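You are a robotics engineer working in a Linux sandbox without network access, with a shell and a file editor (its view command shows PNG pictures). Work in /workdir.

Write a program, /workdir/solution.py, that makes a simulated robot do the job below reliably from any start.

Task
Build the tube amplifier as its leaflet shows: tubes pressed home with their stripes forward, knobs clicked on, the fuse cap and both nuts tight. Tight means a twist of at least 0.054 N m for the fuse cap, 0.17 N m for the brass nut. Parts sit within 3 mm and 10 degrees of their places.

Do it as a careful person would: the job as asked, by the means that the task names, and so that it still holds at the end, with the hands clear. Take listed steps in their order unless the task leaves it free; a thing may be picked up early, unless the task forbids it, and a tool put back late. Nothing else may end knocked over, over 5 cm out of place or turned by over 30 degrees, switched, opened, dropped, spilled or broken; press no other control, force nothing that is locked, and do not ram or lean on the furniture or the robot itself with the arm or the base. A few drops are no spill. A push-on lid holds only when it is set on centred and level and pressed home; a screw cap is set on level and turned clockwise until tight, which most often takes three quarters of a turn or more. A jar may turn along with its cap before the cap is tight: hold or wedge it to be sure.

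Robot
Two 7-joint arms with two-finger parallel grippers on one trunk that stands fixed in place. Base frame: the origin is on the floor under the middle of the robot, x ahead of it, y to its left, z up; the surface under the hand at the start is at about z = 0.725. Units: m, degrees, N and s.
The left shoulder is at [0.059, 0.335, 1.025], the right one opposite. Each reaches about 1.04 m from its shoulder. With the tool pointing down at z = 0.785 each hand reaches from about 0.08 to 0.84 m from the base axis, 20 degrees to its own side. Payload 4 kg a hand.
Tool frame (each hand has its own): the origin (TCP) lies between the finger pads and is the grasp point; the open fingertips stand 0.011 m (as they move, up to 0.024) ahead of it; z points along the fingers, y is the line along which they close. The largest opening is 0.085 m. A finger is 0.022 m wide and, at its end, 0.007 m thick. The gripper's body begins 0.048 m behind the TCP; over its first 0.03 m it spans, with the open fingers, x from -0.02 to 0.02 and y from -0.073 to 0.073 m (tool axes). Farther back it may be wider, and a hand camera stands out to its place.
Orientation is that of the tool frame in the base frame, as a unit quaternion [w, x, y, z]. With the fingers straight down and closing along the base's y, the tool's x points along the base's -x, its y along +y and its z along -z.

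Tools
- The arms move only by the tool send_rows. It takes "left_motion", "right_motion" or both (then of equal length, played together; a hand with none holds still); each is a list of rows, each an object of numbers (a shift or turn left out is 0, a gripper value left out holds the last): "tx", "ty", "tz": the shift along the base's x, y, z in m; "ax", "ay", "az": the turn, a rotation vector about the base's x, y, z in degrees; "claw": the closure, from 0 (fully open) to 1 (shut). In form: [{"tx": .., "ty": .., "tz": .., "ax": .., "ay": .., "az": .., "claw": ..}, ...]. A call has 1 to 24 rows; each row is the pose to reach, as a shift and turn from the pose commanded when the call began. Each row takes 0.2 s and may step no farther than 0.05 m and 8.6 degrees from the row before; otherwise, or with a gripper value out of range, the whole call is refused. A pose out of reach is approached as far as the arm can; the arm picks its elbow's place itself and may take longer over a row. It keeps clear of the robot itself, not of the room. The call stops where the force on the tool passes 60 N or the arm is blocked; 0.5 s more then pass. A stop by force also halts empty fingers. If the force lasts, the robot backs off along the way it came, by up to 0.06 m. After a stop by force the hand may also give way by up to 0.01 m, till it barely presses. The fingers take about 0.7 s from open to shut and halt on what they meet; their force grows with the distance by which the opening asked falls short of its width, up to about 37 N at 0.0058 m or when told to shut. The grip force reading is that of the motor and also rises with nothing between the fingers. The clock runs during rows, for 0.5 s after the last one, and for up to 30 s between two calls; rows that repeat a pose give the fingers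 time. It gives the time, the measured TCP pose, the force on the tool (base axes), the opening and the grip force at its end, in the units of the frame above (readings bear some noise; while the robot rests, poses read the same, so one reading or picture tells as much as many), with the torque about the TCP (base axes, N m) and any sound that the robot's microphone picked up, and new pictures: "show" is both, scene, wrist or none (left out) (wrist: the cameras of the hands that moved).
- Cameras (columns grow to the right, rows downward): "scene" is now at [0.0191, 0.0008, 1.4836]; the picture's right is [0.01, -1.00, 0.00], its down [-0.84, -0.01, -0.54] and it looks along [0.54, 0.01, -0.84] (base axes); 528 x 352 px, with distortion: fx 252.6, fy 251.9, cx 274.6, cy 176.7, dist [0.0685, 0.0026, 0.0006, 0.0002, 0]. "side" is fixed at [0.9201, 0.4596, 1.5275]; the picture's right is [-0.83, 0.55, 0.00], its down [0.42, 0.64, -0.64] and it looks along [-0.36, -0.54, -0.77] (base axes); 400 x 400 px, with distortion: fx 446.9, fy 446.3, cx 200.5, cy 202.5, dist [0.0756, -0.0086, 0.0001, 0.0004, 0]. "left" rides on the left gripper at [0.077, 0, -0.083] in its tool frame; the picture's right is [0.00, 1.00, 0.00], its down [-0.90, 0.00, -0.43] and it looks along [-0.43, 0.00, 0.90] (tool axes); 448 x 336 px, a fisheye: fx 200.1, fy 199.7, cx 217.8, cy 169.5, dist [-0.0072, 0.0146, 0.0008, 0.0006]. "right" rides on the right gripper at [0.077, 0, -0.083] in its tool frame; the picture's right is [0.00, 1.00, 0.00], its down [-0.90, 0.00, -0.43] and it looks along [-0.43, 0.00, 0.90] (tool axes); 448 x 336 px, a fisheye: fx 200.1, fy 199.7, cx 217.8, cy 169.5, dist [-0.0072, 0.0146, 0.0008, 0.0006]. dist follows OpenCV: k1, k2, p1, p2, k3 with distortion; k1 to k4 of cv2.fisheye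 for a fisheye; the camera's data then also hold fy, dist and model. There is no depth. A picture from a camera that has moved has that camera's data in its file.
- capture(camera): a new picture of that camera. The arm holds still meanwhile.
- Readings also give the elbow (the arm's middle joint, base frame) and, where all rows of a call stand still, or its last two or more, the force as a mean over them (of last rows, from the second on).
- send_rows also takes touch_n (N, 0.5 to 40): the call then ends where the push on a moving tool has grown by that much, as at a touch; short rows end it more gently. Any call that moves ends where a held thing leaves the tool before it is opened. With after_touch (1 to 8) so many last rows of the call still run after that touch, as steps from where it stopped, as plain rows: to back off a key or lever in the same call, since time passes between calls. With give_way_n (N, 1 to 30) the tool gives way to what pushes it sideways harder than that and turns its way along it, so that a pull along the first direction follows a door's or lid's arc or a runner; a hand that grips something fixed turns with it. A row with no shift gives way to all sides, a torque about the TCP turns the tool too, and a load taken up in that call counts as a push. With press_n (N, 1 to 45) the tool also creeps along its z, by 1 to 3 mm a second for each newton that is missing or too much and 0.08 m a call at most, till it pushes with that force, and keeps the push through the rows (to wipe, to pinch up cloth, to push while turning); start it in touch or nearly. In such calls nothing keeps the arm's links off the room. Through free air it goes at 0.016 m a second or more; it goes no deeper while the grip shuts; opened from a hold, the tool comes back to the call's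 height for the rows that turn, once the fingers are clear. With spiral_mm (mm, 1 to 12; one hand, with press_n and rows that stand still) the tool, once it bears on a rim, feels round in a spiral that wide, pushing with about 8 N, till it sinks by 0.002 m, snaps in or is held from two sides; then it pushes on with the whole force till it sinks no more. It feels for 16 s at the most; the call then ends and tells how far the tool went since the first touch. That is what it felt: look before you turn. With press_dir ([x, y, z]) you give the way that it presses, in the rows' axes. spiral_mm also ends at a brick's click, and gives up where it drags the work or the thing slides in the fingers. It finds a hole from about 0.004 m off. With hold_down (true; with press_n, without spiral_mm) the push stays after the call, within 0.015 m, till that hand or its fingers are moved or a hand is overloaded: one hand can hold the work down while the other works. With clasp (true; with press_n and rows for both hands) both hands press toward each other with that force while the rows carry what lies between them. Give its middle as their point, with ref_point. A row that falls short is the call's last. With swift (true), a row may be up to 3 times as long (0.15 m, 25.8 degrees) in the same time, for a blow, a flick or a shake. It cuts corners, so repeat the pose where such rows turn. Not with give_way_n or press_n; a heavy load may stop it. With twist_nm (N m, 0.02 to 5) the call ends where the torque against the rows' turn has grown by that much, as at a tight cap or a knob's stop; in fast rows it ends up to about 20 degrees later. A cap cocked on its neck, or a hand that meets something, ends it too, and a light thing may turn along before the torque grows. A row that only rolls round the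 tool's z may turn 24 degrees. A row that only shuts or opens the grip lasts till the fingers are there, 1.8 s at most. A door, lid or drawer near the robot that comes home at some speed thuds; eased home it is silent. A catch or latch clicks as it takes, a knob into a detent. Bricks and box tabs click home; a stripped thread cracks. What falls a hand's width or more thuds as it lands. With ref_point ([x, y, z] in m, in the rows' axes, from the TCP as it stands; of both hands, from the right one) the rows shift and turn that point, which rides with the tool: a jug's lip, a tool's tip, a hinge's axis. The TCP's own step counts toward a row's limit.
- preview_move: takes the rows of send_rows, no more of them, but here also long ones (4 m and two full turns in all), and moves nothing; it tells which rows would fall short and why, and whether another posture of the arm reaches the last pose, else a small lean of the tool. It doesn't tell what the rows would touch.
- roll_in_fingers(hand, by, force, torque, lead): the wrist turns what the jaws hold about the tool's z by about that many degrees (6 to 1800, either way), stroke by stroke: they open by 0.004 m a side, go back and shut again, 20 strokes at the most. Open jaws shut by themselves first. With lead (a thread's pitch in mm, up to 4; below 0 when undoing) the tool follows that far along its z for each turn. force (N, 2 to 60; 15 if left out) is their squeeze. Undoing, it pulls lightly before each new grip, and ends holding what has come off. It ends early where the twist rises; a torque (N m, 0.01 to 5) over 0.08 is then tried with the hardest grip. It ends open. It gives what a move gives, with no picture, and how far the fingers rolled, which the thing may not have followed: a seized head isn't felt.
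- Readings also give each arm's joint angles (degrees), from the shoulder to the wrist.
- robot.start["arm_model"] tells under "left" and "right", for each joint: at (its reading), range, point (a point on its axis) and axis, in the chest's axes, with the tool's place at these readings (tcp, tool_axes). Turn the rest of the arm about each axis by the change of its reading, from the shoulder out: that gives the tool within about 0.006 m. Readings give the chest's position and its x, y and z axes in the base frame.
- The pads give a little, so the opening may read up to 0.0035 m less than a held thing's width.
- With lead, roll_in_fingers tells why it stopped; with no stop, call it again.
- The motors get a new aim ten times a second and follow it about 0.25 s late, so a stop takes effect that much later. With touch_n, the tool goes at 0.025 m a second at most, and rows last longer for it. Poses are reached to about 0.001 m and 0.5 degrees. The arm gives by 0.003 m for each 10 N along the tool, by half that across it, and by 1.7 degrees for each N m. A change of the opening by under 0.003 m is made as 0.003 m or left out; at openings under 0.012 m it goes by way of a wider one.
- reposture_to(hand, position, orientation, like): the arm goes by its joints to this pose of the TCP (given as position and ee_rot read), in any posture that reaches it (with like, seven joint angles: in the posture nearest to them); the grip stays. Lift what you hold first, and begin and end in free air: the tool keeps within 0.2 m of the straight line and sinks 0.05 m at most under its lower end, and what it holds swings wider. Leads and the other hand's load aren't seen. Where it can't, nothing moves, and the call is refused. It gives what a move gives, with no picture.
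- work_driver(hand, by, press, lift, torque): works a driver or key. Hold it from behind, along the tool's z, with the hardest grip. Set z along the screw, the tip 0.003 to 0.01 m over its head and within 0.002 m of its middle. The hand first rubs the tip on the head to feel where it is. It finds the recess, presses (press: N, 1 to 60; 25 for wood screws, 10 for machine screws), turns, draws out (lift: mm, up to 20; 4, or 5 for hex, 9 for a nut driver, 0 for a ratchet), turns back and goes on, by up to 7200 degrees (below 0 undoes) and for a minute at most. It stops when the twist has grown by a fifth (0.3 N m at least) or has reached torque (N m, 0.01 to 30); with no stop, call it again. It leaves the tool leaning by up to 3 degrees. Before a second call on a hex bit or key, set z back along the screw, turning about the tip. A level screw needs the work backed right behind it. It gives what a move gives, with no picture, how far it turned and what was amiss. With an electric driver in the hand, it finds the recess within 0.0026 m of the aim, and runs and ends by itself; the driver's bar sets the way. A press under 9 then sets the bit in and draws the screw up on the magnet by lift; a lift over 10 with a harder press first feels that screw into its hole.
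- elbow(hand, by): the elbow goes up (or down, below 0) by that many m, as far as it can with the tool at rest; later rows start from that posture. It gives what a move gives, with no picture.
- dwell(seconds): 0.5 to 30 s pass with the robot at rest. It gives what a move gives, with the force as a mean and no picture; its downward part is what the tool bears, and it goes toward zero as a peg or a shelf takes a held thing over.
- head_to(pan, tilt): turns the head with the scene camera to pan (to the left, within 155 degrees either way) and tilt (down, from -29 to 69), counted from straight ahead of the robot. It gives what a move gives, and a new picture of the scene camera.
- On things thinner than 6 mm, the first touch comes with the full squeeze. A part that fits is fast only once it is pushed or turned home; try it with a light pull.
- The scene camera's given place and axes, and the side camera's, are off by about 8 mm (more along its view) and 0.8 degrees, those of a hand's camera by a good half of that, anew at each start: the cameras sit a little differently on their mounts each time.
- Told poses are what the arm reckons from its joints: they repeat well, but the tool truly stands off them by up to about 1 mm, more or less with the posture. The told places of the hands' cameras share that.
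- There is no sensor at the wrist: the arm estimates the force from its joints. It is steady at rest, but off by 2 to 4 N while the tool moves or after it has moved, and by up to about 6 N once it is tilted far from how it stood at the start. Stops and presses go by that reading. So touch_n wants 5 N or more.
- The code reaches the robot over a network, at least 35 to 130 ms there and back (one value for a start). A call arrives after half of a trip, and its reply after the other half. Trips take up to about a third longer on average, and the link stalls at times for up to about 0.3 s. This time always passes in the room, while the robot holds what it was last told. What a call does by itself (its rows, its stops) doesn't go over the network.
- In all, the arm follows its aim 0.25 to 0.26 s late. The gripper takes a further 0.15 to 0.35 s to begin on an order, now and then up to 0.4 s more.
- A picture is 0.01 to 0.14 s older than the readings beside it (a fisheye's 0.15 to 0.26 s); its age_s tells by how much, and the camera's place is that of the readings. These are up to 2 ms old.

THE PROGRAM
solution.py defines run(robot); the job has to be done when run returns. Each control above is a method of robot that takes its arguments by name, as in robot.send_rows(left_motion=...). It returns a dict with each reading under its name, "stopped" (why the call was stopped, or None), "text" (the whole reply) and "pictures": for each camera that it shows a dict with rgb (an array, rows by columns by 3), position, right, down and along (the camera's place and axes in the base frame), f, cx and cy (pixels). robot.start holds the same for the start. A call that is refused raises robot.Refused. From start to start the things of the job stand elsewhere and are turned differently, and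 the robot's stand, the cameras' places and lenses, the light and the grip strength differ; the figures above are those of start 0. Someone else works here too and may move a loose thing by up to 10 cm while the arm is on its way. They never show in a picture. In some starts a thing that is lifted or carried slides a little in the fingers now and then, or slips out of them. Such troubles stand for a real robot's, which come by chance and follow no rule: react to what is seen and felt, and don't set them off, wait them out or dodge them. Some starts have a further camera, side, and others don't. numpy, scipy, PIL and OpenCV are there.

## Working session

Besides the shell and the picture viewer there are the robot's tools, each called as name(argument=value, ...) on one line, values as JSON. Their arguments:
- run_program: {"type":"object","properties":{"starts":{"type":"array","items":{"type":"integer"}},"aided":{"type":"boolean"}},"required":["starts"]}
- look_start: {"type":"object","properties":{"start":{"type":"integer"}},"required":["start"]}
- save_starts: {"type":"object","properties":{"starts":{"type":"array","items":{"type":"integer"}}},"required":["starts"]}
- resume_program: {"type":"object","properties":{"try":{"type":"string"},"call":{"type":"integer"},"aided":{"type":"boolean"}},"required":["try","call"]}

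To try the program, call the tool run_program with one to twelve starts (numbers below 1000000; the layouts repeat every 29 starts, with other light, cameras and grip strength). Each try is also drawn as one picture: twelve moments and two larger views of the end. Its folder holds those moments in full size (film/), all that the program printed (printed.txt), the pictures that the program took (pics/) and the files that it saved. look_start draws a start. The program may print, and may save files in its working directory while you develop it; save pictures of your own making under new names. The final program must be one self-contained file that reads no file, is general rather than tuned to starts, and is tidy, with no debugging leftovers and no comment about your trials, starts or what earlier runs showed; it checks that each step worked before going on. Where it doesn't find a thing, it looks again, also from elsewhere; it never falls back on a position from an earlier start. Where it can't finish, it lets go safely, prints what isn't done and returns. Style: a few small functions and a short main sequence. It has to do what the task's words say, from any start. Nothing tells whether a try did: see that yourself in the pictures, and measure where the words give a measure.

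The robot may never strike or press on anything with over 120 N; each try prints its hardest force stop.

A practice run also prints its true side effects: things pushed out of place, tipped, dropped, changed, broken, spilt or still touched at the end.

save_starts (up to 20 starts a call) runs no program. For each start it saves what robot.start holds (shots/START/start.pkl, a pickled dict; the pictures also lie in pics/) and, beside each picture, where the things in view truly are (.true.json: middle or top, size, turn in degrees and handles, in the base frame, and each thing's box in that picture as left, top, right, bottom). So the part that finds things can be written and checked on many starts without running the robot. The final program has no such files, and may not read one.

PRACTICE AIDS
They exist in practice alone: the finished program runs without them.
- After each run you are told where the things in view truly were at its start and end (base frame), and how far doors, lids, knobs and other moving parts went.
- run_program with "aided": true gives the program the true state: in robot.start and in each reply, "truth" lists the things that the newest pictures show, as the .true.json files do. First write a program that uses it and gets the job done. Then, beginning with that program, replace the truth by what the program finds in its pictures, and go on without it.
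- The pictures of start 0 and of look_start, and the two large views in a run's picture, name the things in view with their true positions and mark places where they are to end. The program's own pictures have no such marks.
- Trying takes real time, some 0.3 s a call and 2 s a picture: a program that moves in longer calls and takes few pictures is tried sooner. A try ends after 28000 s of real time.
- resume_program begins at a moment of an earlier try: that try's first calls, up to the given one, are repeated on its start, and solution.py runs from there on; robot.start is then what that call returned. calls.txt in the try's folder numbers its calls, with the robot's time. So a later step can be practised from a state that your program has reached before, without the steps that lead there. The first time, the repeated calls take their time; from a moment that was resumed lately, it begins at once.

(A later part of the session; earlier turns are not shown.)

```bash
cd /workdir && cat src/f_parts.py
```

```text
# Colours as log red/green, log blue/green and log green against the top plate's colour: mean, then spread.
TONES = {
    'mat': [(-0.47, -0.10, -0.8, 0.06, 0.05, 0.4), (-0.17, -0.17, -0.7, 0.12, 0.05, 0.35)],
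    'wood': [(0.11, -0.18, -0.25, 0.03, 0.045, 0.25), (0.17, -0.28, -0.5, 0.035, 0.05, 0.3), (0.2, -0.38, -1.1, 0.04, 0.08, 0.3)],
    'plain': [(0.0, 0.0, 0.0, 0.035, 0.04, 0.22)],
    'cloth': [(0.56, -0.42, -0.9, 0.05, 0.06, 0.2), (0.62, -0.54, -1.4, 0.06, 0.09, 0.35), (0.35, -0.33, -0.7, 0.1, 0.07, 0.25)],
    'black': [(-0.04, 0.11, -1.1, 0.04, 0.04, 0.35), (0.02, 0.02, -1.5, 0.05, 0.05, 0.35), (0.05, -0.14, -2.1, 0.15, 0.11, 0.4)],
    'steel': [(-0.035, 0.11, -0.2, 0.035, 0.05, 0.4), (0.0, 0.04, -0.7, 0.035, 0.05, 0.35)],
    'brass': [(0.22, -0.98, -0.55, 0.05, 0.13, 0.35), (0.25, -1.3, -1.5, 0.17, 0.22, 0.45), (0.06, -0.65, 0.05, 0.08, 0.17, 0.16)],
    'orange': [(0.52, -0.51, -0.55, 0.05, 0.07, 0.22), (0.58, -0.66, -1.1, 0.06, 0.12, 0.3)],
    'red': [(0.77, 0.01, -1.2, 0.09, 0.05, 0.2), (0.55, 0.04, -0.9, 0.11, 0.05, 0.2), (0.86, -0.15, -1.8, 0.13, 0.12, 0.35)],
    'brown': [(0.4, -0.16, -1.35, 0.06, 0.07, 0.22), (0.24, 0.0, -0.9, 0.07, 0.05, 0.26), (0.48, -0.3, -1.85, 0.07, 0.09, 0.3)],
}
# For each material, the tones that speak for it and those that speak against it.
MATERIALS = {
    'black': ('black', 'mat wood plain cloth red brown'), 'steel': ('steel', 'mat wood plain cloth black'),
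    'brass': ('brass', 'mat wood cloth'), 'orange': ('orange', 'wood brass brown red black'),
    'red': ('red', 'wood cloth brown black'), 'brown': ('brown', 'wood cloth red black mat'),
    'white': ('steel plain', 'mat wood cloth black'), 'grey': ('black steel', 'mat wood cloth red'),
    'mat': ('mat', 'wood plain cloth black'), 'floor': ('mat wood plain', 'cloth black brass red brown'),
}


def evidence(view, white, hidden):
    """For each material a map from -1 (something else) to 1, one above the other; 0 where the picture is hidden."""
    smooth = cv2.GaussianBlur(view.rgb, (0, 0), 0.7) + 4
    red, green, blue = np.log(smooth / (white + 4).astype(np.float32)).transpose(2, 0, 1)
    features, grain = (red - green, blue - green, green), (1.5 / smooth[..., 1]) ** 2
    density = dict.fromkeys(TONES, 0)
    for name, tones in TONES.items():
        for tone in tones:
            variances = [spread ** 2 + grain for spread in tone[3:]]
            distance = sum((f - mean) ** 2 / v for f, mean, v in zip(features, tone, variances))
            density[name] += (1 + distance / 12) ** -7.5 / np.sqrt(np.prod(variances, 0))
    odds = [[sum(density[name] for name in names.split()) for names in sides] for sides in MATERIALS.values()]
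    return np.vstack([cv2.GaussianBlur((pro - con - 3) / (pro + con + 3) * ~hidden, (0, 0), 1.0) for pro, con in odds])


def hidden_by(view, balls):
    """Which pixels lie outside the lens's circle or behind the balls (x, y, z, radius)."""
    outside = np.hypot(*(np.indices(view.rgb.shape[:2]) - view.centre[::-1, None, None])) > 212
    hidden, (at, axes) = np.uint8(outside & view.fisheye), view.pose()
    for ball, pixel in zip(balls, view.project(balls[:, :3])):
        distance = np.linalg.norm(ball[:3] - at)
        if (ball[:3] - at) @ axes[:, 2] > max(0.3 * distance, ball[3]):
            cv2.circle(hidden, np.round(pixel).astype(int), int(view.focal[0] * np.arcsin(ball[3] / distance) + 2), 1, -1)
    return hidden > 0


def edge_map(view, hidden):
    """The edges of a picture, as vectors of length up to 1 whose angle is twice that of the edge's normal."""
    logs = np.log(cv2.GaussianBlur(view.rgb, (0, 0), 0.7) + 14)
    slope = cv2.Scharr(logs, -1, 1, 0) / 32 + 1j * cv2.Scharr(logs, -1, 0, 1) / 32
    doubled = (slope ** 2).mean(2) + 2 * ((slope - slope.mean(2, keepdims=True)) ** 2).mean(2)
    strength = np.sqrt(np.abs(doubled)).astype(np.float32)
    doubled *= ~hidden / (strength + 1e-6) / (cv2.dilate(strength, np.ones((5, 5))) + 0.03)
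    return doubled.astype(np.complex64)


def studied(view, white, balls):
    """The view, with its maps of materials, of edges and of what the balls leave clear."""
    hidden = hidden_by(view, balls)
    view.evidence, view.edges, view.clear = evidence(view, white, hidden), edge_map(view, hidden), np.float32(~hidden)
    return view


def turned_surface(profile, step):
    """Rows (point, normal times area) of a profile of pairs (radius, height) that is turned about z."""
    rows = []
    for (r0, z0), (r1, z1) in zip(profile, profile[1:]):
        count = max(round(np.hypot(r1 - r0, z1 - z0) / step), 1)
        for share in (np.arange(count) + 0.5) / count:
            radius, z = r0 + share * (r1 - r0), z0 + share * (z1 - z0)
            around = max(round(2 * np.pi * radius / step), 4)
            area = 2 * np.pi * radius / around / count
            rows += [np.r_[radius * out + z * UP, (out * (z1 - z0) - UP * (r1 - r0)) * area]
                     for out in map(heading, (np.arange(around) + share) * 360 / around)]
    return np.array(rows)


def turned_lines(profile, creases=True):
    """Rows (point, direction times length, the normals on both sides, whether it shows off the outline too)."""
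    rows, spans = [], list(zip(profile, profile[1:]))
    for angle in range(0, 360, 15):
        out, normals = heading(angle), []
        for (r0, z0), (r1, z1) in spans:
            normals.append(out * (z1 - z0) - UP * (r1 - r0))
            sides = [heading(angle + half) * (z1 - z0) - UP * (r1 - r0) for half in (-7.5, 7.5)]
            count, run = int(np.ceil(abs(z1 - z0) / 5)), out * (r1 - r0) + UP * (z1 - z0)
            rows += [np.r_[out * r0 + UP * z0 + run * (i + 0.5) / count, run / count, *sides, 0] for i in range(count)]
        rows += [np.r_[out * r + UP * z, cross(UP, out) * r * np.radians(15), before, after, creases]
                 for (r, z), before, after in zip(profile[1:], normals, normals[1:])]
    return np.array(rows)


def drum(radius, low, high):
    return [(0, low), (radius, low), (radius, high), (0, high)]


def body(material, radius, low, high, step, weight=1.0):
    """Patches (surface, material, weight) that ask for a material in a cylinder, and for none of it just outside."""
    smaller = radius * (radius + high - low) / (radius + 4) / (radius + high - low + 12)
    return [(turned_surface(drum(radius, low, high), step), material, 1.7 * weight),
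            (turned_surface(drum(radius + 4, low - 4, high + 4), 1.3 * step), material, -1.45 * smaller * weight)]


def circle(radius, z):
    """The line of a circle on an end face."""
    return turned_lines([(radius + 1, z), (radius, z), (radius - 1, z)][::1 if z > 0 else -1])


def box_model(size, step):
    """The surface and the lines of a box."""
    surface, lines = [], []
    for axis in range(3):
        u, v, w = np.roll(np.diag(size), -axis, 0)
        along, across = ((np.arange(n) + 0.5) / n - 0.5 for n in np.ceil(np.linalg.norm([u, v], axis=1) / step))
        surface += [np.r_[a * u + b * v + side * w / 2, side * cross(u, v) / len(along) / len(across)]
                    for a in along for b in across for side in (-1, 1)]
        lines += [np.r_[a * u + i * v / 2 + j * w / 2, u / len(along), i * v, j * w, 1]
                  for a in along for i in (-1, 1) for j in (-1, 1)]
    return np.array(surface), np.array(lines)


class Kind:
    """A kind of part, given in mm. Its frame lies in its middle, with z up as it is built in.
    signs (material, radius, height on its axis) are the blobs by which it is first noticed."""

    def __init__(self, name, size, signs, patches, lines, hull=None):
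        self.name, self.size, self.signs, self.round = name, np.array(size) / 1000, signs, size[0] == size[1]
        self.width, self.height = self.size[1:]
        self.surface = np.vstack([surface for surface, _, _ in patches]).astype(np.float32)
        self.material = np.concatenate([[list(MATERIALS).index(m)] * len(s) for s, m, _ in patches])
        self.weight = np.concatenate([[w] * len(s) for s, _, w in patches]).astype(np.float32)
        self.lines = np.vstack(lines).astype(np.float32)
        rings = hull or [(size[0] / 2, -size[2] / 2), (size[0] / 2, size[2] / 2)]
        self.hull = (np.array([r * heading(a) + z * UP for r, z in rings for a in range(0, 360, 24)]) / 1000 if self.round
                     else np.array([[x, y, z] for x in np.linspace(-1, 1, 11) for y in (-1, 1) for z in (-1, 1)]) * self.size / 2)


def cover_kind():
    surface, lines = box_model([74, 42, 40], 7)
    return Kind('cover', (74, 42, 40), [('red', 22, 0)], [(surface, 'red', 1.3), (box_model([84, 52, 50], 9)[0], 'red', -0.5)], [lines])


def tube_kind(name, width, height, base, glass):
    foot, top = -height / 2, height / 2
    glass = [(r, foot + z) for r, z in glass]
    patches = [(turned_surface(drum(15.5, foot + 12.4, foot + 31.4)[:3], 6), base, 1.7),
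               (turned_surface(drum(19.5, foot + 9, foot + 31.4)[:3], 7), base, -0.85),
               (turned_surface(drum(6, foot + 40, top - 19)[1:3], 5), 'black', 1.7),
               (turned_surface(drum(11, foot + 42, top - 21)[1:3], 7), 'black', -0.55),
               (turned_surface(glass[-4:], 5), 'grey', 1.2), (turned_surface(drum(7, foot + 2, foot + 12)[:3], 6), 'grey', 0.4)]
    lines = [turned_lines(drum(15.5, foot + 12.4, foot + 31.4)), turned_lines(glass, False),
             turned_lines([(6.3, foot + 41), (6.3, top - 19)]), turned_lines([(0, foot), (3.5, foot + 1), (3.5, foot + 4)], False)]
    return Kind(name, (width, width, height), [(base, 14, foot + 22)], patches, lines,
                [(4, foot), (15.5, foot + 12.4), (15.5, foot + 31.4)] + glass[1:-1])


def plate_kind():
    surface, lines = box_model([258, 56, 5], 7)
    holes = [(side * x, radius) for side in (-1, 1) for x, radius in ((22, 17.5), (64, 21.3), (117, 3.4))]
    through = np.any([np.hypot(surface[:, 0] - x, surface[:, 1]) < radius for x, radius in holes], 0)
    patches = [(surface[~through], 'steel', 1.5), (surface[through], 'steel', -0.5), (box_model([268, 66, 5], 12)[0], 'steel', -0.4)]
    return Kind('guard plate', (258, 56, 5), [('steel', 22, 0)], patches,
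                [lines] + [circle(radius, z) + np.eye(13)[0] * x for x, radius in holes for z in (-2.5, 2.5)])


COVER = cover_kind()
FUSE = Kind('fuse', (6, 6, 32), [('white', 4, 13)], body('white', 3, 10, 16, 2) + body('white', 3, -16, -10, 2),
            [turned_lines(drum(3, 10, 16)), turned_lines([(2.9, -10), (2.9, 10)]), turned_lines(drum(3, -16, -10))])
FUSE_END = Kind('fuse', (6, 6, 32), [], body('white', 3, 10, 16, 2), [turned_lines(drum(3, 10, 16)), turned_lines([(2.9, -2), (2.9, 10)])])
STAND = Kind('stand', (18, 18, 32), [], body('mat', 9, -16, -4, 4, -1), [turned_lines(drum(9, -16, -4)), FUSE_END.lines])
CAP = Kind('fuse cap', (20, 20, 20), [('orange', 6, 10), ('black', 10, 0)], body('black', 9.8, -10, 10, 4)
           + [(turned_surface([(6.5, 10), (0, 10)], 3), material, weight) for material, weight in (('black', -1.7), ('orange', 1.3))],
           [turned_lines(drum(9.8, -10, 10)), circle(6.2, 10)])
SMALL_TUBE = tube_kind('small tube', 32, 77, 'brown', [(14.3, 33), (14.3, 66), (11.5, 73), (5, 77), (0, 77.5)])
LARGE_TUBE = tube_kind('large tube', 38, 98, 'black', [(14, 33), (18.3, 50), (19, 64), (13.3, 83), (12.8, 88), (11.5, 93), (6, 98), (0, 98.5)])
SPACER = Kind('spacer', (15, 15, 34), [('white', 7, 0)], body('white', 7.5, -17, 17, 3.5),
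              [turned_lines(drum(7.5, -17, 17)), circle(3, 17), circle(3, -17)])
PLATE = plate_kind()
NUT = Kind('nut', (22, 22, 12), [('brass', 10, 0)], body('brass', 11, -6, 6, 4),
           [turned_lines(drum(11, -6, 6)), circle(2.8, 6), circle(2.8, -6)])
KNOB = Kind('knob', (24, 24, 17), [('black', 11, 0)], body('black', 11.8, -8.5, 8.5, 4), [turned_lines(drum(11.8, -8.5, 8.5))])
TUBES, SYMMETRIC = (SMALL_TUBE, LARGE_TUBE), (FUSE, SPACER, PLATE, NUT)


class Part:
    """A part and its pose. merit tells how well pictures bore it out: about 1 as a rule, and about 0.5 or less for a mistake."""

    def __init__(self, kind, at, axes, merit=0.0):
        self.kind, self.at, self.axes, self.merit, self.examined = kind, at, axes, merit, False

    @property
    def tilt(self):
        return angle_between(self.axes[:, 2], UP)

    def moved(self, pose):
        return Part(self.kind, pose[0] + pose[1] @ self.at, pose[1] @ self.axes, self.merit)

    def solid(self):
        return Solid(self.at, self.axes, self.kind.size / 2, self.kind.round, loose=True)


def colour_match(kind, places, frames, views):
    """For each pose, how much area (mm², mean of the views) has the part's colours, and what share of its area that is."""
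    places, frames, normals = places.astype(np.float32), frames.astype(np.float32), kind.surface[:, 3:]
    points = places[:, None] + kind.surface[:, :3] / 1000 @ frames.transpose(0, 2, 1)
    area = whole = 0
    for view in views:
        towards = unit(view.pose()[0] - places).astype(np.float32)
        facing = np.einsum('nij,ni->nj', frames, towards) @ normals.T
        weights = np.maximum(facing, 0) * kind.weight
        if kind is SPACER:
            skyward = 2 * facing * (frames[:, 2] @ normals.T) / (normals ** 2).sum(1) - towards[:, 2:]
            weights *= np.clip(0.5 + skyward, 0, 1)
        uv, rows = view.project(points), len(view.rgb)
        row = np.clip(uv[..., 1], 0, rows - 1) + (rows * kind.material).astype(np.float32)
        area = area + (weights * cv2.remap(view.evidence, uv[..., 0], row, cv2.INTER_LINEAR)).sum(1)
        whole = whole + np.abs(weights).sum(1)
    return area / len(views), area / (whole + 1e-9)


def edge_match(kind, places, frames, views):
    """For each pose, what length (mm, mean of the views) of the part's lines shows as edges, and what share that is."""
    lines, length, whole = kind.lines, 0, 0
    for view in views:
        eye = np.einsum('nij,ni->nj', frames, view.pose()[0] - places).astype(np.float32) * 1000
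        first, second = (eye @ n.T > (n * lines[:, :3]).sum(1) for n in (lines[:, 6:9], lines[:, 9:12]))
        pose, line = np.nonzero((first != second) | (first & (lines[:, 12] > 0)))
        ends = np.stack([lines[line, :3], lines[line, :3] + lines[line, 3:6] / 10], 1) / 1000
        uv = view.project((places[pose, None] + ends @ frames[pose].transpose(0, 2, 1)).astype(np.float32))
        run = (uv[:, 1] - uv[:, 0]) @ [1, 1j] * (10 / view.focal[0] * np.linalg.norm(eye, axis=1))[pose]
        seen = ndimage.map_coordinates(view.edges, uv[:, 0, ::-1].T, order=1)
        length = length + np.bincount(pose, -(seen * np.conj(run) ** 2).real / (np.abs(run) + 1e-6), len(places))
        whole = whole + np.bincount(pose, np.abs(run), len(places))
    return length / len(views), length / whole


def afloat(kind, places, frames, floors):
    """For each pose, the gap between the part and what it would rest on; below 0 where it is sunk in."""
    points = places[:, None] + kind.hull @ frames.transpose(0, 2, 1)
    return np.min([floor.distance(points).min(1) for floor in floors], 0)


def evolve(score, places, frames, shift, twist, rounds, keep):
    """Improve the poses by random shifts and turns (spreads along the base's axes) that shrink from round to round."""
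    random, scores = np.random.default_rng(0), score(places, frames)
    for step in 0.62 ** np.arange(rounds):
        best = np.argsort(-scores)[:keep]
        size = (len(best), 240 // keep, 3)
        steps = step * random.uniform(0.2, 1.3, size[:2] + (1,))
        places = places[best, None] + random.normal(size=size) * shift * steps * (np.arange(size[1]) > 0)[:, None]
        turns = random.normal(size=size) * np.radians(twist) * steps * (np.arange(size[1]) > 0)[:, None]
        frames = Rotation.from_rotvec(turns.reshape(-1, 3)).as_matrix().reshape(size + (3,)) @ frames[best, None]
        scores = score(places.reshape(-1, 3), frames.reshape(-1, 3, 3)).reshape(size[:2])
        pick = np.arange(len(best)), scores.argmax(1)
        places, frames, scores = places[pick], frames[pick], scores[pick]
    return places, frames


def rated(kind, at, axes, views):
    poses = kind, at[None], axes[None], views
    usual = 0.8 if kind in TUBES + (FUSE, FUSE_END, SPACER) else 1.12
    return Part(kind, at, axes, (colour_match(*poses)[1][0] + 1.3 * edge_match(*poses)[1][0]) / usual)


def scorer(kind, views, floors, lines):
    """A function that scores poses by their colours, by their lines with this weight, and by how they rest."""
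    area = kind.size.max() * kind.width * 1e6

    def score(places, frames):
        askew = np.abs(frames[:, 2, 2]) * np.sqrt(1 - np.minimum(frames[:, 2, 2] ** 2, 1))
        doubt = 0.25 * np.tanh(np.abs(afloat(kind, places, frames, floors)) / 0.005) ** 1.5 + 0.06 * np.minimum(askew / 0.2, 1)
        doubt += 0.01 * (1 - frames[:, 2, 2]) + 0.3 * (frames[:, 2, 2] < -0.5) * (kind in TUBES)
        total = colour_match(kind, places, frames, views)[0] / area - doubt
        return total + lines * edge_match(kind, places, frames, views)[0] / np.sqrt(area) if lines else total

    return score


def settle(kind, places, frames, views, floors):
    """The best pose near these."""
    places, frames = evolve(scorer(kind, views, floors, 0.6), places, frames, 0.002, 7, 3, min(len(places), 16))
    places, frames = evolve(scorer(kind, views, floors, 1.2), places, frames, 0.001, 4, 5, min(len(places), 3))
    best = scorer(kind, views, floors, 1.2)(places, frames).argmax()
    return rated(kind, places[best], frames[best], views)


def fit_part(kind, views, near, reach, floors, height=0, guess=None):
    """The best pose of such a part, lying anyhow on the floors with the point at this height on its axis near a place."""
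    random, count = np.random.default_rng(1), 1200
    tilts = random.choice([0, 0, 0, 90, 90, 90, 90, 180, 20, 35, 55, 75, 105, 150], count)
    angles = np.c_[random.uniform(0, 360, count), tilts, random.choice([0, 90], count)]
    frames = Rotation.from_euler('ZYZ', angles, degrees=True).as_matrix()
    places = near + random.normal(size=(count, 3)) * [reach / 2, reach / 2, 0] - frames[:, :, 2] * height / 1000
    places[:, 2] = near[2] + kind.height
    for _ in range(4):
        places[:, 2] -= afloat(kind, places, frames, floors)
    places, frames = evolve(scorer(kind, views, floors, 0), places, frames, reach / 3, 14, 3, 16)
    if guess:
        places[-1], frames[-1] = guess.at, guess.axes
    return settle(kind, places, frames, views, floors)


def polish(part, views, shift):
    """The part, shifted a little so that its lines lie on the edges in the views."""
    def score(places, frames):
        return edge_match(part.kind, places, frames, views)[0]

    return Part(part.kind, evolve(score, part.at[None], part.axes[None], shift, 0, 4, 1)[0][0], part.axes)


def material_map(view, material):
    return np.split(view.evidence, len(MATERIALS))[list(MATERIALS).index(material)]


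def mosaic(views, grid, material):
    """The evidence for a material at a grid of points, mostly from the nearest views."""
    total = weight = 0
    for view in views:
        nearness = (3 * np.linalg.norm(grid - view.pose()[0], axis=-1)) ** -6
        total = total + nearness * view.sample(grid, material_map(view, material))
        weight = weight + nearness * view.sample(grid, view.clear)
    return (total / (weight + 0.003)).astype(np.float32)


def blobs(views, sign, grid, known):
    """Places (strength, point) of a level grid where there is a blob of a material, and none of the known solids."""
    material, radius, _ = sign
    free = np.all([solid.distance(grid * [1, 1, 0] + UP * solid.at[2]) > 0.004 for solid in known], 0)
    image = np.where(free, mosaic(views, grid, material), np.float32(-0.6))
    strength = cv2.GaussianBlur(image, (0, 0), radius / 5) - cv2.GaussianBlur(image, (0, 0), radius / 1.5)
    tops = (strength == cv2.dilate(strength, np.ones((7, 7)))) & (strength > 0.2) & free
    steps = [np.round(1.25 * radius * heading(angle)[:2]).astype(int) for angle in range(0, 180, 10)]
    ridge = np.max([np.minimum(np.roll(strength, step, (0, 1)), np.roll(strength, -step, (0, 1))) for step in steps], 0)
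    return list(zip((strength - 0.8 * np.maximum(ridge, 0))[tops], grid[tops]))


def best_views(views, point, count):
    """A few near views that show the point from different sides."""
    def cost(view):
        way = view.pose()[0] - point
        around = point + np.array([[heading(a) * 0.012 for a in range(0, 360, 60)]])
        alike = sum(max(0, 1 - angle_between(way, other.pose()[0] - point) / 35) for other in chosen)
        return np.linalg.norm(way) + 0.15 * alike + 1 - view.sample(around, view.clear).mean()

    chosen = []
    for _ in range(min(count, len(views))):
        view = min((view for view in views if view not in chosen), key=cost)
        chosen += [view] if cost(view) < 0.8 or not chosen else []
    return chosen


def pointer_shows(knob, end, views):
    """Above 0 where this end (1 or -1) of a knob shows a white pointer, below 0 where it shows none."""
    spokes = np.array([[heading(a) * r for r in np.arange(0.004, 0.0095, 0.001)] for a in range(0, 360, 6)])
    face = knob.at + (spokes + UP * end * KNOB.height / 2) @ knob.axes.T
    total = 0
    for view in views:
        facing = unit(view.pose()[0] - knob.at) @ knob.axes[:, 2] * end
        light = np.median(np.log(view.sample(face)[..., 2] + 10), 1)
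        streak = light - np.maximum(np.roll(light, 6), np.roll(light, -6))
        total += max(facing - 0.3, 0) * view.sample(face, view.clear).mean() * np.clip(streak.max() - 0.25, -0.2, 0.4)
    return total


def mouth_shows(cover, views):
    """How much darker the cover's lower face looks on the side nearer to a camera; about 0 for a closed face."""
    face = plane_grid(cover.at - cover.axes[:, 2] * COVER.height / 2, cover.axes, 0.022, 0.014, 0.001)
    contrasts = [0]
    for view in views:
        way = unit(face[14, 22] - view.pose()[0]) @ cover.axes
        if way[2] > 0.25 and view.sample(face, view.clear).mean() > 0.9:
            red = np.log(view.sample(face)[..., 0] + 8)
            contrasts.append(np.sign(way[1]) * (np.median(red[-8:]) - np.median(red[:8])))
    return max(contrasts)
```

```bash
cd /workdir && cat src/g_cell.py src/h_hold.py
```

```text
class Cell:
    """The robot, and what is known of the work in front of it."""

    def __init__(self, robot, seats):
        self.robot, self.reply, self.snaps, self.random = robot, robot.start, 0, np.random.default_rng(0)
        self.arms = Arm(self, 'left'), Arm(self, 'right')
        self.mat = self.chassis = self.unsure = None
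        self.seats, self.fitted, self.parts, self.views, self.failed_grips = list(seats), [], [], [], []

    @property
    def wall(self):
        return self.mat[0][1] - 0.58 if self.mat else -0.5

    def ground(self):
        return [solid.moved(self.mat) for solid in GROUND]

    def amplifier(self):
        return [solid.moved(self.chassis) for solid in chassis_solids() + self.fitted]

    def floors(self):
        """What a loose part may rest on."""
        return self.ground() + [solid.moved(self.mat) for solid in PLATE_RESTS + RACK_TOP] + self.amplifier()[:1]

    def obstacles(self, but=None):
        fixtures = [solid.moved(self.mat) for solid in ROOM + PLATE_RESTS + [RACK, FUSE_STAND]]
        return fixtures + self.amplifier() + [part.solid() for part in self.parts if part is not but]

    def in_the_way(self):
        if not self.chassis:
            return GROUND[:1]
        return self.ground() + self.obstacles() + [solid.moved(self.mat) for solid in CLUTTER]

    def in_sight(self, view, point):
        """Whether a point lies in the picture with nothing known in front of it."""
        way = point + np.arange(0.008, 0.11, 0.005)[:, None] * unit(view.pose()[0] - point)
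        balls = np.vstack([placed(carried_balls(arm), arm.at, arm.axes) for arm in self.arms if arm.hold] or [np.zeros((0, 4))])
        return (view.shows(point) and all(solid.distance(way).min() > 0.002 for solid in self.amplifier()[1:])
                and np.all(np.linalg.norm(way[:, None] - balls[:, :3], axis=2) > balls[:, 3]))

    def wanted(self, kind):
        return sum(seat.kind is kind for seat in self.seats)


def picture(arm):
    hands = np.vstack([placed(hand_balls(each.opening), each.at, each.axes) for each in arm.cell.arms])
    return studied(arm.capture(), arm.white, hands)


def go_look(arm, target, distance, **wishes):
    """Bring the camera to where it shows the target, if there is such a place."""
    pose = viewpoint(arm, target, distance, **wishes)
    try:
        if pose:
            travel(arm, *pose)
    except Trouble:
        arm.line(*raised(arm, arm.aim, arm.aim[0][2] + 0.05))
        return False
    return bool(pose)


def nearer_arm(cell, point):
    return cell.arms[int(point[1] < 0)]


def outward(arm, point):
    return angle_about(UP, X, (point - arm.shoulder) * [1, 1, 0])


def find_mat(views, near, reach, yaws, cell):
    def pattern(x, y):
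        outside = np.maximum(np.abs(x) - 0.14, np.abs(y) - 0.27)
        return -np.tanh(outside / cell) * (np.abs(outside) < 6 * cell)

    grid = plane_grid(np.r_[near[:2], MAT_Z], np.eye(3), reach + 0.31, reach + 0.31, cell)
    _, at, yaw = match_pattern(mosaic(views, grid, 'mat'), grid, pattern, 0.31, yaws)
    return at * [1, 1, 0], turn(UP, yaw)


def overview(cell):
    """Find the chassis and the mat roughly, with the head's camera."""
    for arm in cell.arms:
        park(arm)
    cell.reply = cell.robot.head_to(pan=0, tilt=50)
    view, middle = View(cell.reply['pictures']['scene'], np.zeros(6)), np.array([0.58, 0, 0])
    chassis = search_chassis(view, middle, 0.24, range(0, 360, 4), 0.004)
    studied(view, deck_colour([view], chassis), np.zeros((0, 4)))
    cell.chassis, cell.mat = chassis, cell.mat or find_mat([view], middle, 0.22, range(-20, 21, 2), 0.005)


def view_chassis(cell, arms):
    """Views of the chassis from several sides."""
    views = []
    for arm in arms:
        for turned, slant, aside in ((-115, 28, 0.04), (-60, 12, -0.05), (180, 22, 0), (60, 12, 0.05), (115, 28, -0.04)):
            azimuth = outward(arm, cell.chassis[0]) + turned * arm.side
            if go_look(arm, cell.chassis[0] + aside * heading(azimuth + 90), 0.21, azimuth=azimuth, slant=slant):
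                views.append((arm.capture(), arm, placed(hand_balls(arm.opening), arm.at, arm.axes)))
    return views


def place_chassis(cell, views, mounts=()):
    """Fit the chassis to near views; tell whether they bear it out."""
    yaw = angle_about(UP, X, cell.chassis[1][:, 0])
    poses = [search_chassis(view, cell.chassis[0], 0.035, yaw + np.arange(-8, 9, 2), 0.002) for view in views]
    for reach in (0.005, 0.0025, 0.0025):
        marks, counts = zip(*[chassis_marks(view, pose, reach, cell.in_sight) for view, pose in zip(views, poses)])
        cell.chassis, agreeing = fit_chassis(views, marks, cell.chassis, [0.05, 0.05, 0.1, 0.03, 0.03, 0.01], mounts)
        poses = [cell.chassis] * len(views)
    return agreeing > 0.45 * sum(counts)


def touch_deck(arm):
    """The height of the chassis's origin, felt with closed fingertips."""
    spot = arm.cell.chassis[1] @ [0.03, 0.045, 0]
    at = arm.cell.chassis[0] + spot + UP * tip_ahead(0)
    axes = min((down(azimuth) for azimuth in range(0, 360, 30)), key=lambda axes: arm.strain(at, axes))
    arm.set_opening(0)
    travel(arm, at + UP * 0.015, axes)
    if not arm.line(at - UP * 0.008, step=0.002, touch_n=6):
        raise Trouble('the chassis is not where it seemed to be')
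    height = arm.at[2] - tip_ahead(0) - spot[2]
    arm.line(at + UP * 0.04)
    return height


def calibrate(cell):
    """Find the chassis exactly, and with it how the hands' cameras sit and see colours."""
    overview(cell)
    cell.parts = stored_parts(cell)
    shots, mounts = view_chassis(cell, cell.arms), [arm.mount for arm in cell.arms]
    views = [view for view, _, _ in shots]
    if not place_chassis(cell, views, mounts):
        raise Trouble('the chassis was not found')
    marks = [chassis_marks(view, cell.chassis, 0.0025, cell.in_sight)[0] for view in views]
    felt = np.r_[cell.chassis[0][:2], touch_deck(cell.arms[1])], cell.chassis[1]
    cell.chassis, _ = fit_chassis(views, marks, felt, [0.02, 0.02, 0.02, 0.01, 0.01, 0.0003], mounts)
    for arm in cell.arms:
        arm.white = deck_colour([view for view, taker, _ in shots if taker is arm], cell.chassis)
    cell.views = [studied(view, arm.white, balls) for view, arm, balls in shots]


def track_chassis(cell, view):
    """Follow small shifts of the chassis; tell whether it is still about where it was."""
    pose = cell.chassis
    for reach in (0.005, 0.0025):
        marks, count = chassis_marks(view, pose, reach, cell.in_sight)
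        pose, agreeing = fit_chassis([view], [marks], pose, [0.001, 0.001, 0.015, 0.002, 0.002, 0.0002])
    if agreeing >= max(0.45 * count, 8):
        cell.chassis = pose
    return agreeing >= 0.3 * count


def spot_parts(cell, views, kinds, near, reach, most):
    """Note the parts of these kinds that the views show within reach (x, y) of a point, trying so many blobs of each."""
    found, (deck, *fixed) = list(cell.parts), cell.amplifier() + [BEHIND_LEAFLET.moved(cell.mat)]
    grids = [plane_grid(np.r_[near[:2], height], np.eye(3), *reach, 0.003) for height in (0.739, 0.749, 0.759, 0.769, 0.781)]
    for kind in kinds:
        known = fixed + [part.solid() for part in found if part.merit > 0.75 and part.kind.size.max() > 0.07]
        for sign in kind.signs:
            places, tried = [blob for grid in grids[:-1] for blob in blobs(views, sign, grid, known + [deck])], []
            places += [blob for blob in blobs(views, sign, grids[-1], known) if cell.fitted and deck.distance(blob[1]) < 0.011]
            for _, point in sorted(places, key=lambda blob: -blob[0]):
                seen = any(part.kind is kind and part.merit > 0.75 and part.solid().distance(point) < 0.008 for part in found)
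                if len(tried) < most and not seen and all(apart(point, other) > 0.014 for other in tried):
                    tried.append(point)
                    found.append(fit_part(kind, best_views(views, point, 3), point, 0.01, cell.floors(), sign[2]))
    cell.parts = []
    for part in sorted(found, key=lambda part: -part.merit - 0.35 * (part.kind.size.max() > 0.07)):
        rivals = [other.solid() for other in cell.parts if other.kind is part.kind or other.merit > 0.75]
        if part.merit > 0.45 and all(solid.distance(part.at) > 0.003 for solid in fixed + rivals):
            cell.parts.append(part)


def survey(cell, wander=0.0):
    """Look over the table; with wander, from other places than before."""
    views = []
    for arm in cell.arms[::-1]:
        arm.set_opening(MAX_OPENING)
        for x, y, turned in ((-0.24, 0.12, 100), (-0.1, 0.29, 110), (0.1, 0.3, 150), (0.15, 0.16, 200), (0, 0.22, 260)):
            target = cell.mat[0] + [x, y * arm.side, MAT_Z] + wander * cell.random.uniform(-0.06, 0.06, 3) * [1, 1, 0]
            azimuth = outward(arm, target) + turned * arm.side + wander * cell.random.uniform(-90, 90)
            views += [picture(arm)] if go_look(arm, target, 0.26, azimuth=azimuth, slant=15) else []
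    return views


def stored_parts(cell):
    """The parts for which the mat has a rest, as if they stood there."""
    parts = [Part(kind, np.array([x, y, 0.7386 + kind.height / 2]), np.eye(3))
             for kind, x in ((SMALL_TUBE, 0.02), (LARGE_TUBE, 0.105)) for y in (0.18, 0.243)]
    parts += [Part(FUSE, FUSE_STAND.at + UP * 0.01, np.eye(3), 0.8), Part(PLATE, np.array([0.095, 0, 0.7495]), turn(UP, 90), 0.8)]
    return [part.moved(cell.mat) for part in parts]


def note_parts(cell):
    cell.parts = [part if part.merit else settle(part.kind, part.at[None], part.axes[None], best_views(cell.views, part.at, 4), cell.floors())
                  for part in stored_parts(cell)]
    spot_parts(cell, cell.views, [COVER, SMALL_TUBE, LARGE_TUBE, NUT, KNOB, CAP, SPACER], cell.mat[0], (0.33, 0.45), 7)


def take_stock(cell):
    """Find the mat exactly, and the parts on and round it."""
    cell.views += survey(cell)
    cell.mat = find_mat(cell.views, cell.mat[0], 0.035, angle_about(UP, X, cell.mat[1][:, 0]) + np.arange(-3, 3.1, 0.5), 0.0015)
    note_parts(cell)


def alike(cell, kind):
    """The kinds still to be fitted that could be taken for this one."""
    group = next((group for group in ((KNOB, CAP), TUBES) if kind in group), [kind])
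    return [other for other in group if other is kind or cell.wanted(other)]


def refit(cell, guess, views):
    """The part that near views show best at the place of a guess."""
    if guess.kind is FUSE and apart(guess.at, FUSE_STAND.moved(cell.mat).at) < 0.008:
        at = evolve(scorer(STAND, views, cell.ground(), 1.2), guess.at[None], np.eye(3)[None], 0.003, 0, 7, 1)[0][0]
        return Part(FUSE, at, np.eye(3), rated(FUSE_END, at, np.eye(3), views).merit)
    sign = guess.kind.signs[0][2] * (guess.kind in TUBES)
    near = guess.at + guess.axes[:, 2] * sign / 1000
    part = max((fit_part(kind, views, near, 0.012, cell.floors(), sign, guess) for kind in alike(cell, guess.kind)), key=lambda p: p.merit)
    if part.kind is COVER:
        ways = [Part(COVER, part.at, part.axes @ turn(X, angle), part.merit) for angle in (0, 90, 180, 270)]
        part = max(ways, key=lambda way: mouth_shows(way, views) + 0.4 * (way.tilt < 45))
    if part.kind is KNOB and pointer_shows(part, -1, views) > pointer_shows(part, 1, views):
        part.axes = part.axes @ turn(X, 180)
    if part.kind in SYMMETRIC and part.tilt > 90:
        part.axes = part.axes @ turn(X, 180)
    if part.kind in TUBES:
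        part.axes = frame(part.axes[:, 2], -Y)
    return part


def examine(cell, guess):
    """Look closely at a guess from three sides, two of them those that tell which way up it lies."""
    arm, distance = nearer_arm(cell, guess.at), min(0.15 + 0.5 * guess.kind.size.max(), 0.22)
    arm.set_opening(MAX_OPENING)
    views = [picture(arm)] if go_look(arm, guess.at, distance, slant=8) else []
    telling = guess.axes[:, 2 if guess.kind.round else 1 + (45 < guess.tilt < 135)]
    azimuth = angle_about(UP, X, telling) + 90 * (guess.kind in TUBES) if abs(telling[2]) < 0.8 else outward(arm, guess.at) + 100
    for turned in sorted((0, 180), key=lambda turned: -heading(azimuth + turned) @ arm.axes[:, 0]):
        views += [picture(arm)] if go_look(arm, guess.at, distance, azimuth=azimuth + turned, slant=36, unlike=views) else []
    cell.parts.remove(guess)
    part = refit(cell, guess, views) if views else None
    if part and part.merit > 0.58:
        part.examined = True
        cell.parts = [other for other in cell.parts if part.solid().distance(other.at) > 0] + [part]
    elif views:
        spot_parts(cell, views, alike(cell, guess.kind), guess.at, (0.13, 0.13), 4)
    return part, views


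def locate(cell, kind):
    """A loose part of this kind, closely seen, and the views of it."""
    def promise(part):
        on_deck = cell.amplifier()[0].distance(part.at) < part.kind.height / 2 + 0.003 and part.at[2] > DECK_Z
        home = RACK.moved(cell.mat).at if kind in TUBES else cell.mat[0]
        failures = sum(apart(part.at, place) < 0.015 for place in cell.failed_grips)
        return part.merit + on_deck - 0.5 * apart(part.at, home) - 0.2 * failures - 0.45 * (part.kind is not kind)

    for search in range(4):
        for _ in range(5):
            guesses = [part for part in cell.parts if part.kind is kind or part.kind in alike(cell, kind) and not part.examined]
            if guesses and promise(guess := max(guesses, key=promise)) > 0.3 - 0.3 * search:
                part, views = examine(cell, guess)
                if part in cell.parts and part.kind is kind:
                    return part, views
        if search < 3:
            spot_parts(cell, survey(cell, 1.0), alike(cell, kind), cell.mat[0], (0.4, 0.52), 14)
    raise Trouble(f'no {kind.name} was found')


class Seat:
    """Where a part is to sit, in the chassis's frame: the height of its foot, that at which the foot first meets its
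    place, and how much of the way down it is screwed."""

    def __init__(self, kind, name, place, height, rim, thread=0.0):
        self.kind, self.name, self.foot, self.drop, self.thread = kind, name, np.r_[place[:2], height], rim - height, thread
        self.spins = [0] if kind in TUBES else range(0, 360, 15 if kind.round else 180)

    def part(self, spin=0):
        return Part(self.kind, self.foot + UP * self.kind.height / 2, turn(UP, spin))

    def solids(self):
        if self.kind is LARGE_TUBE:
            return [post(self.foot, radius, height) for radius, height in ((0.019, 0.071), (0.016, 0.081), (0.0133, 0.097))]
        part = self.part()
        return [Solid(part.at, part.axes, part.kind.size / 2 - 0.0012 * (self.kind is SMALL_TUBE), part.kind.round)]


class Hold(Part):
    """A part's pose in the tool's frame. width is what lies between the fingers, style tells where they are on it."""

    def __init__(self, kind, at, axes, width, style):
        super().__init__(kind, at, axes)
        self.width, self.style = width, style

    @property
    def lean(self):
        """The tool's tilt when the part is upright."""
        return angle_about(Y, self.axes[:, 2], -UP)

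    def posed(self, at, axes):
        return Hold(self.kind, at, axes, self.width, self.style)

    def spun(self, degrees):
        return self.posed(self.at, self.axes @ turn(UP, degrees))

    def tool_for(self, part):
        axes = part.axes @ self.axes.T
        return part.at - axes @ self.at, axes


ANY_LEAN, TOP_LEAN = range(-180, 180, 10), range(-30, 31, 10)
SIDE_LEAN = [side * lean for side in (-1, 1) for lean in range(60, 131, 10)]
# Ways to grip, in mm: style, width, height over the foot, how far the fingertips reach past that point, leans.
GRIPS = {
    COVER: [('top', 42, 26, (8, 0), ANY_LEAN), ('long', 74, 20, (8, 0, -8), ANY_LEAN)],
    FUSE: [('top', 6, 28, (3.5,), TOP_LEAN), ('side', 6, 29, (1.5,), SIDE_LEAN + [-50, -40, 40, 50])],
    CAP: [('top', 20, 11, (5, 2, -1), ANY_LEAN)],
    SMALL_TUBE: [('top', 28.8, 55, (8,), TOP_LEAN), ('base', 31, 21, (9, 4), SIDE_LEAN), ('glass', 28.8, 50, (8, 4), SIDE_LEAN)],
    LARGE_TUBE: [('top', 38, 60, (9,), TOP_LEAN), ('base', 31, 21, (9, 4), SIDE_LEAN), ('glass', 38, 58, (9, 4), SIDE_LEAN)],
    SPACER: [('top', 15.5, 24, (6, 3, 0), ANY_LEAN)],
    PLATE: [('top', 56, 2.5, (5, 1.5), range(-35, 36, 5))],
    NUT: [('top', 22.5, 6, (4, 1.5, -1), ANY_LEAN)],
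    KNOB: [('top', 24, 9, (5, 2, -1), ANY_LEAN)],
}
STAGING, PASSING = 2.0, 1.2


@cache
def holds(kind):
    """Pairs (cost, hold) for all the ways to grip a kind of part, but for their spin about its axis."""
    found = []
    for style, width, height, depths, leans in GRIPS[kind]:
        for depth, lean in product(depths, leans):
            axes = down(0, lean).T @ turn(UP, 90 * (style == 'long'))
            at = UP * (tip_ahead(width / 1000) - depth / 1000) + axes[:, 2] * (kind.height / 2 - height / 1000)
            found.append((0.08 * (depths[0] - depth), Hold(kind, at, axes, width / 1000, style)))
    return found


def spins(hold):
    return [hold.spun(spin) for spin in range(0, 360, 15 if hold.kind.round else 180)]


def cheapest(choices, extra):
    """Of rows (cost, ...), the one whose cost with extra(...) added is least. extra is asked only where it matters."""
    best = (np.inf, None)
    for cost, *rest in sorted(choices, key=lambda choice: choice[0]):
        if cost >= best[0]:
            break
        best = min(best, (cost + extra(*rest), rest), key=lambda choice: choice[0])
    return best


def stretch(arm, pose, way):
    """The cost to the arm of a pose and of the way out of it."""
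    tilt = angle_between(pose[1][:, 2], -UP)
    return np.inf if tilt > 62 else (tilt / 45) ** 2 + (arm.strain(*pose) + arm.strain(pose[0] + way, pose[1])) / 2


def crowding(pose, opening, way, solids):
    """The cost of what comes near the hand at a pose and on the way out of it."""
    gaps = clearances(hand_balls(opening), [(pose[0] + share * way, pose[1]) for share in (0, 0.15, 0.4, 0.7, 1)], solids).min(0)
    if any(gap < 0 and not solid.loose for gap, solid in zip(gaps, solids)):
        return np.inf
    return np.sum(np.clip(1 - gaps / 0.004, 0, 2.5) ** 2)


def clutter(pose, opening, views):
    """The cost of the fingers standing where no view shows bare floor."""
    points = placed(hand_balls(opening), *pose)[None, :, :3]
    fingers = hand_balls(opening)[:, 2] > -0.035
    bare = np.max([view.sample(points, material_map(view, 'floor'))[0] - 1 + view.sample(points, view.clear)[0] for view in views], 0)
    return 6 * np.mean(np.clip(-bare, 0, 1)[fingers] * (points[0, fingers, 2] < 0.79))


def seat_plan(arm, hold, seat):
    """The cost of setting a part that is so held on its seat, and the best spin for it there."""
    cell, way = arm.cell, UP * (seat.drop + 0.015)
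    if abs(hold.lean) > (52 if seat.kind is FUSE else 36) or hold.style not in ('top', 'side'):
        return np.inf, None
    poses = {spin: hold.tool_for(seat.part(spin).moved(cell.chassis)) for spin in seat.spins}
    solids = cell.obstacles()
    cost, best = cheapest([(stretch(arm, pose, way) + abs(hold.lean) / 40, spin) for spin, pose in poses.items()],
                          lambda spin: crowding(poses[spin], hold.width + 0.006, way, solids))
    return cost, best and best[0]


def free_spots(cell, but=None):
    """The two best places on the bare table before the mat."""
    grid = plane_grid(cell.mat[0] + [-0.25, 0, TABLE_Z], np.eye(3), 0.08, 0.28, 0.02)
    room = np.min([solid.distance(grid + UP * 0.015) for solid in cell.obstacles(but)], 0)
    bare = ndimage.minimum_filter(mosaic(cell.views, grid, 'floor'), 3)
    score = np.minimum(room, 0.11) + 0.05 * np.minimum(bare, 0) - 0.25 * np.hypot(grid[..., 0] - 0.42, 0.5 * grid[..., 1])
    first = grid.reshape(-1, 3)[score.argmax()]
    return first, grid.reshape(-1, 3)[(score * 1 - (np.linalg.norm(grid - first, axis=2) < 0.1)).argmax()]


def table_plan(arm, hold, spots):
    """The cost of laying a part that is so held on the table, upright if it can stand, and the tool's pose for that."""
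    solids, choices = arm.cell.obstacles(), []
    for quarter in (0,) if hold.kind is PLATE else (-1, 1) if hold.kind in TUBES + (FUSE,) else (-1, 0, 1):
        for spot, azimuth in product(spots, range(0, 360, 20)):
            axes = down(azimuth, wrap(hold.lean - 90 * quarter))
            hull = (hold.at + hold.kind.hull @ hold.axes.T) @ axes.T
            at = np.r_[(spot - axes @ hold.at)[:2], spot[2] - hull[:, 2].min()]
            choices.append((stretch(arm, (at, axes), UP * 0.03) + 2.5 * STAGING * abs(quarter), (at, axes), at + hull))

    def hindrance(pose, hull):
        blocked = min(solid.distance(hull).min() for solid in solids) < 0.01
        return np.inf if blocked else crowding(pose, hold.width + 0.012, -0.04 * pose[1][:, 2], solids + arm.cell.ground())

    cost, best = cheapest(choices, hindrance)
    return cost, best and best[0]


class Prospects:
    """What it costs, from each way of holding a part, to get it to its seat."""

    def __init__(self, cell, seat):
        self.seat, self.spots = seat, free_spots(cell)
        upright = [hold for _, hold in holds(seat.kind) if abs(hold.lean) < 36]
        self.least = {arm: cheapest([(abs(hold.lean) / 40, each) for hold in upright
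                                     for each in (spins(hold) if seat.kind in TUBES else [hold])],
                                    lambda hold: seat_plan(arm, hold, seat)[0])[0] for arm in cell.arms}

    def direct(self, arm, hold):
        return seat_plan(arm, hold, self.seat)[0]

    def staged(self, arm, hold):
        return STAGING + table_plan(arm, hold, self.spots)[0] + min(self.least.values())

    def passed(self, arm, hold):
        """By passing a tube from hand to hand."""
        if hold.style == 'base':
            return PASSING + self.least[arm.other] + 2 * (hold.lean < 0) * (hold.lean > -100)
        return 2 * PASSING + self.least[arm]


def way_out(hold, axes):
    """The shift that takes the open fingers off a part."""
    behind = tip_ahead(hold.width) - (hold.at + hold.kind.hull @ hold.axes.T)[:, 2].min()
    return -axes[:, 2] * np.clip(behind + 0.015, 0.04, 0.07)


def pick_plan(cell, part, views, seat):
    """The best arm, hold and opening to take a part with, and whether it has to go by way of the table."""
    prospects, kind = Prospects(cell, seat), part.kind
    on_edge = abs(cell.ground()[1].distance(np.r_[part.at[:2], MAT_Z - 0.009]) + 0.001) < 0.016 and part.at[2] < MAT_Z + kind.height / 2 - 0.002
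    steady = kind in TUBES + (COVER, FUSE, PLATE) or (part.tilt < 12 and not (on_edge and part.at[2] > TABLE_Z + kind.height / 2 + 0.002))
    solids, choices = cell.ground() + cell.obstacles(but=part), []
    ends = [part] + [Part(kind, part.at, part.axes @ turn(X, 180))] * (kind in SYMMETRIC)

    @cache
    def onward(arm, hold, spun):
        direct = prospects.direct(arm, spun) if steady else np.inf
        if kind in TUBES:
            direct = min(direct, prospects.passed(arm, hold))
        return min((direct, False), (staged(arm, hold) if direct > STAGING else np.inf, True))

    staged = cache(prospects.staged)
    for arm, end, (cost, hold) in product(cell.arms, ends, holds(kind)):
        for spun in spins(hold):
            pose = spun.tool_for(end)
            if pose[1][2, 2] < -0.45 and (effort := stretch(arm, pose, UP * 0.03)) < np.inf:
                doubt = 0.4 * cell.random.random() * sum(apart(part.at, place) < 0.03 for place in cell.failed_grips)
                choices += [(cost + effort + doubt + narrow, arm, hold, spun, end, min(hold.width + play, MAX_OPENING))
                            for play, narrow in ((0.02, 0), (0.009, 0.6))]

    def hindrance(arm, hold, spun, end, opening):
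        pose = spun.tool_for(end)
        cost = crowding(pose, opening, way_out(hold, pose[1]), solids)
        return cost if cost == np.inf else cost + clutter(pose, opening, views) + onward(arm, hold, spun if kind in TUBES else hold)[0]

    _, best = cheapest(choices, hindrance)
    if not best:
        cell.failed_grips.append(part.at)
        raise Trouble(f'no way to grip the {kind.name}')
    arm, hold, spun, end, opening = best
    return arm, spun, spun.tool_for(end), opening, onward(arm, hold, spun if kind in TUBES else hold)[1]
```

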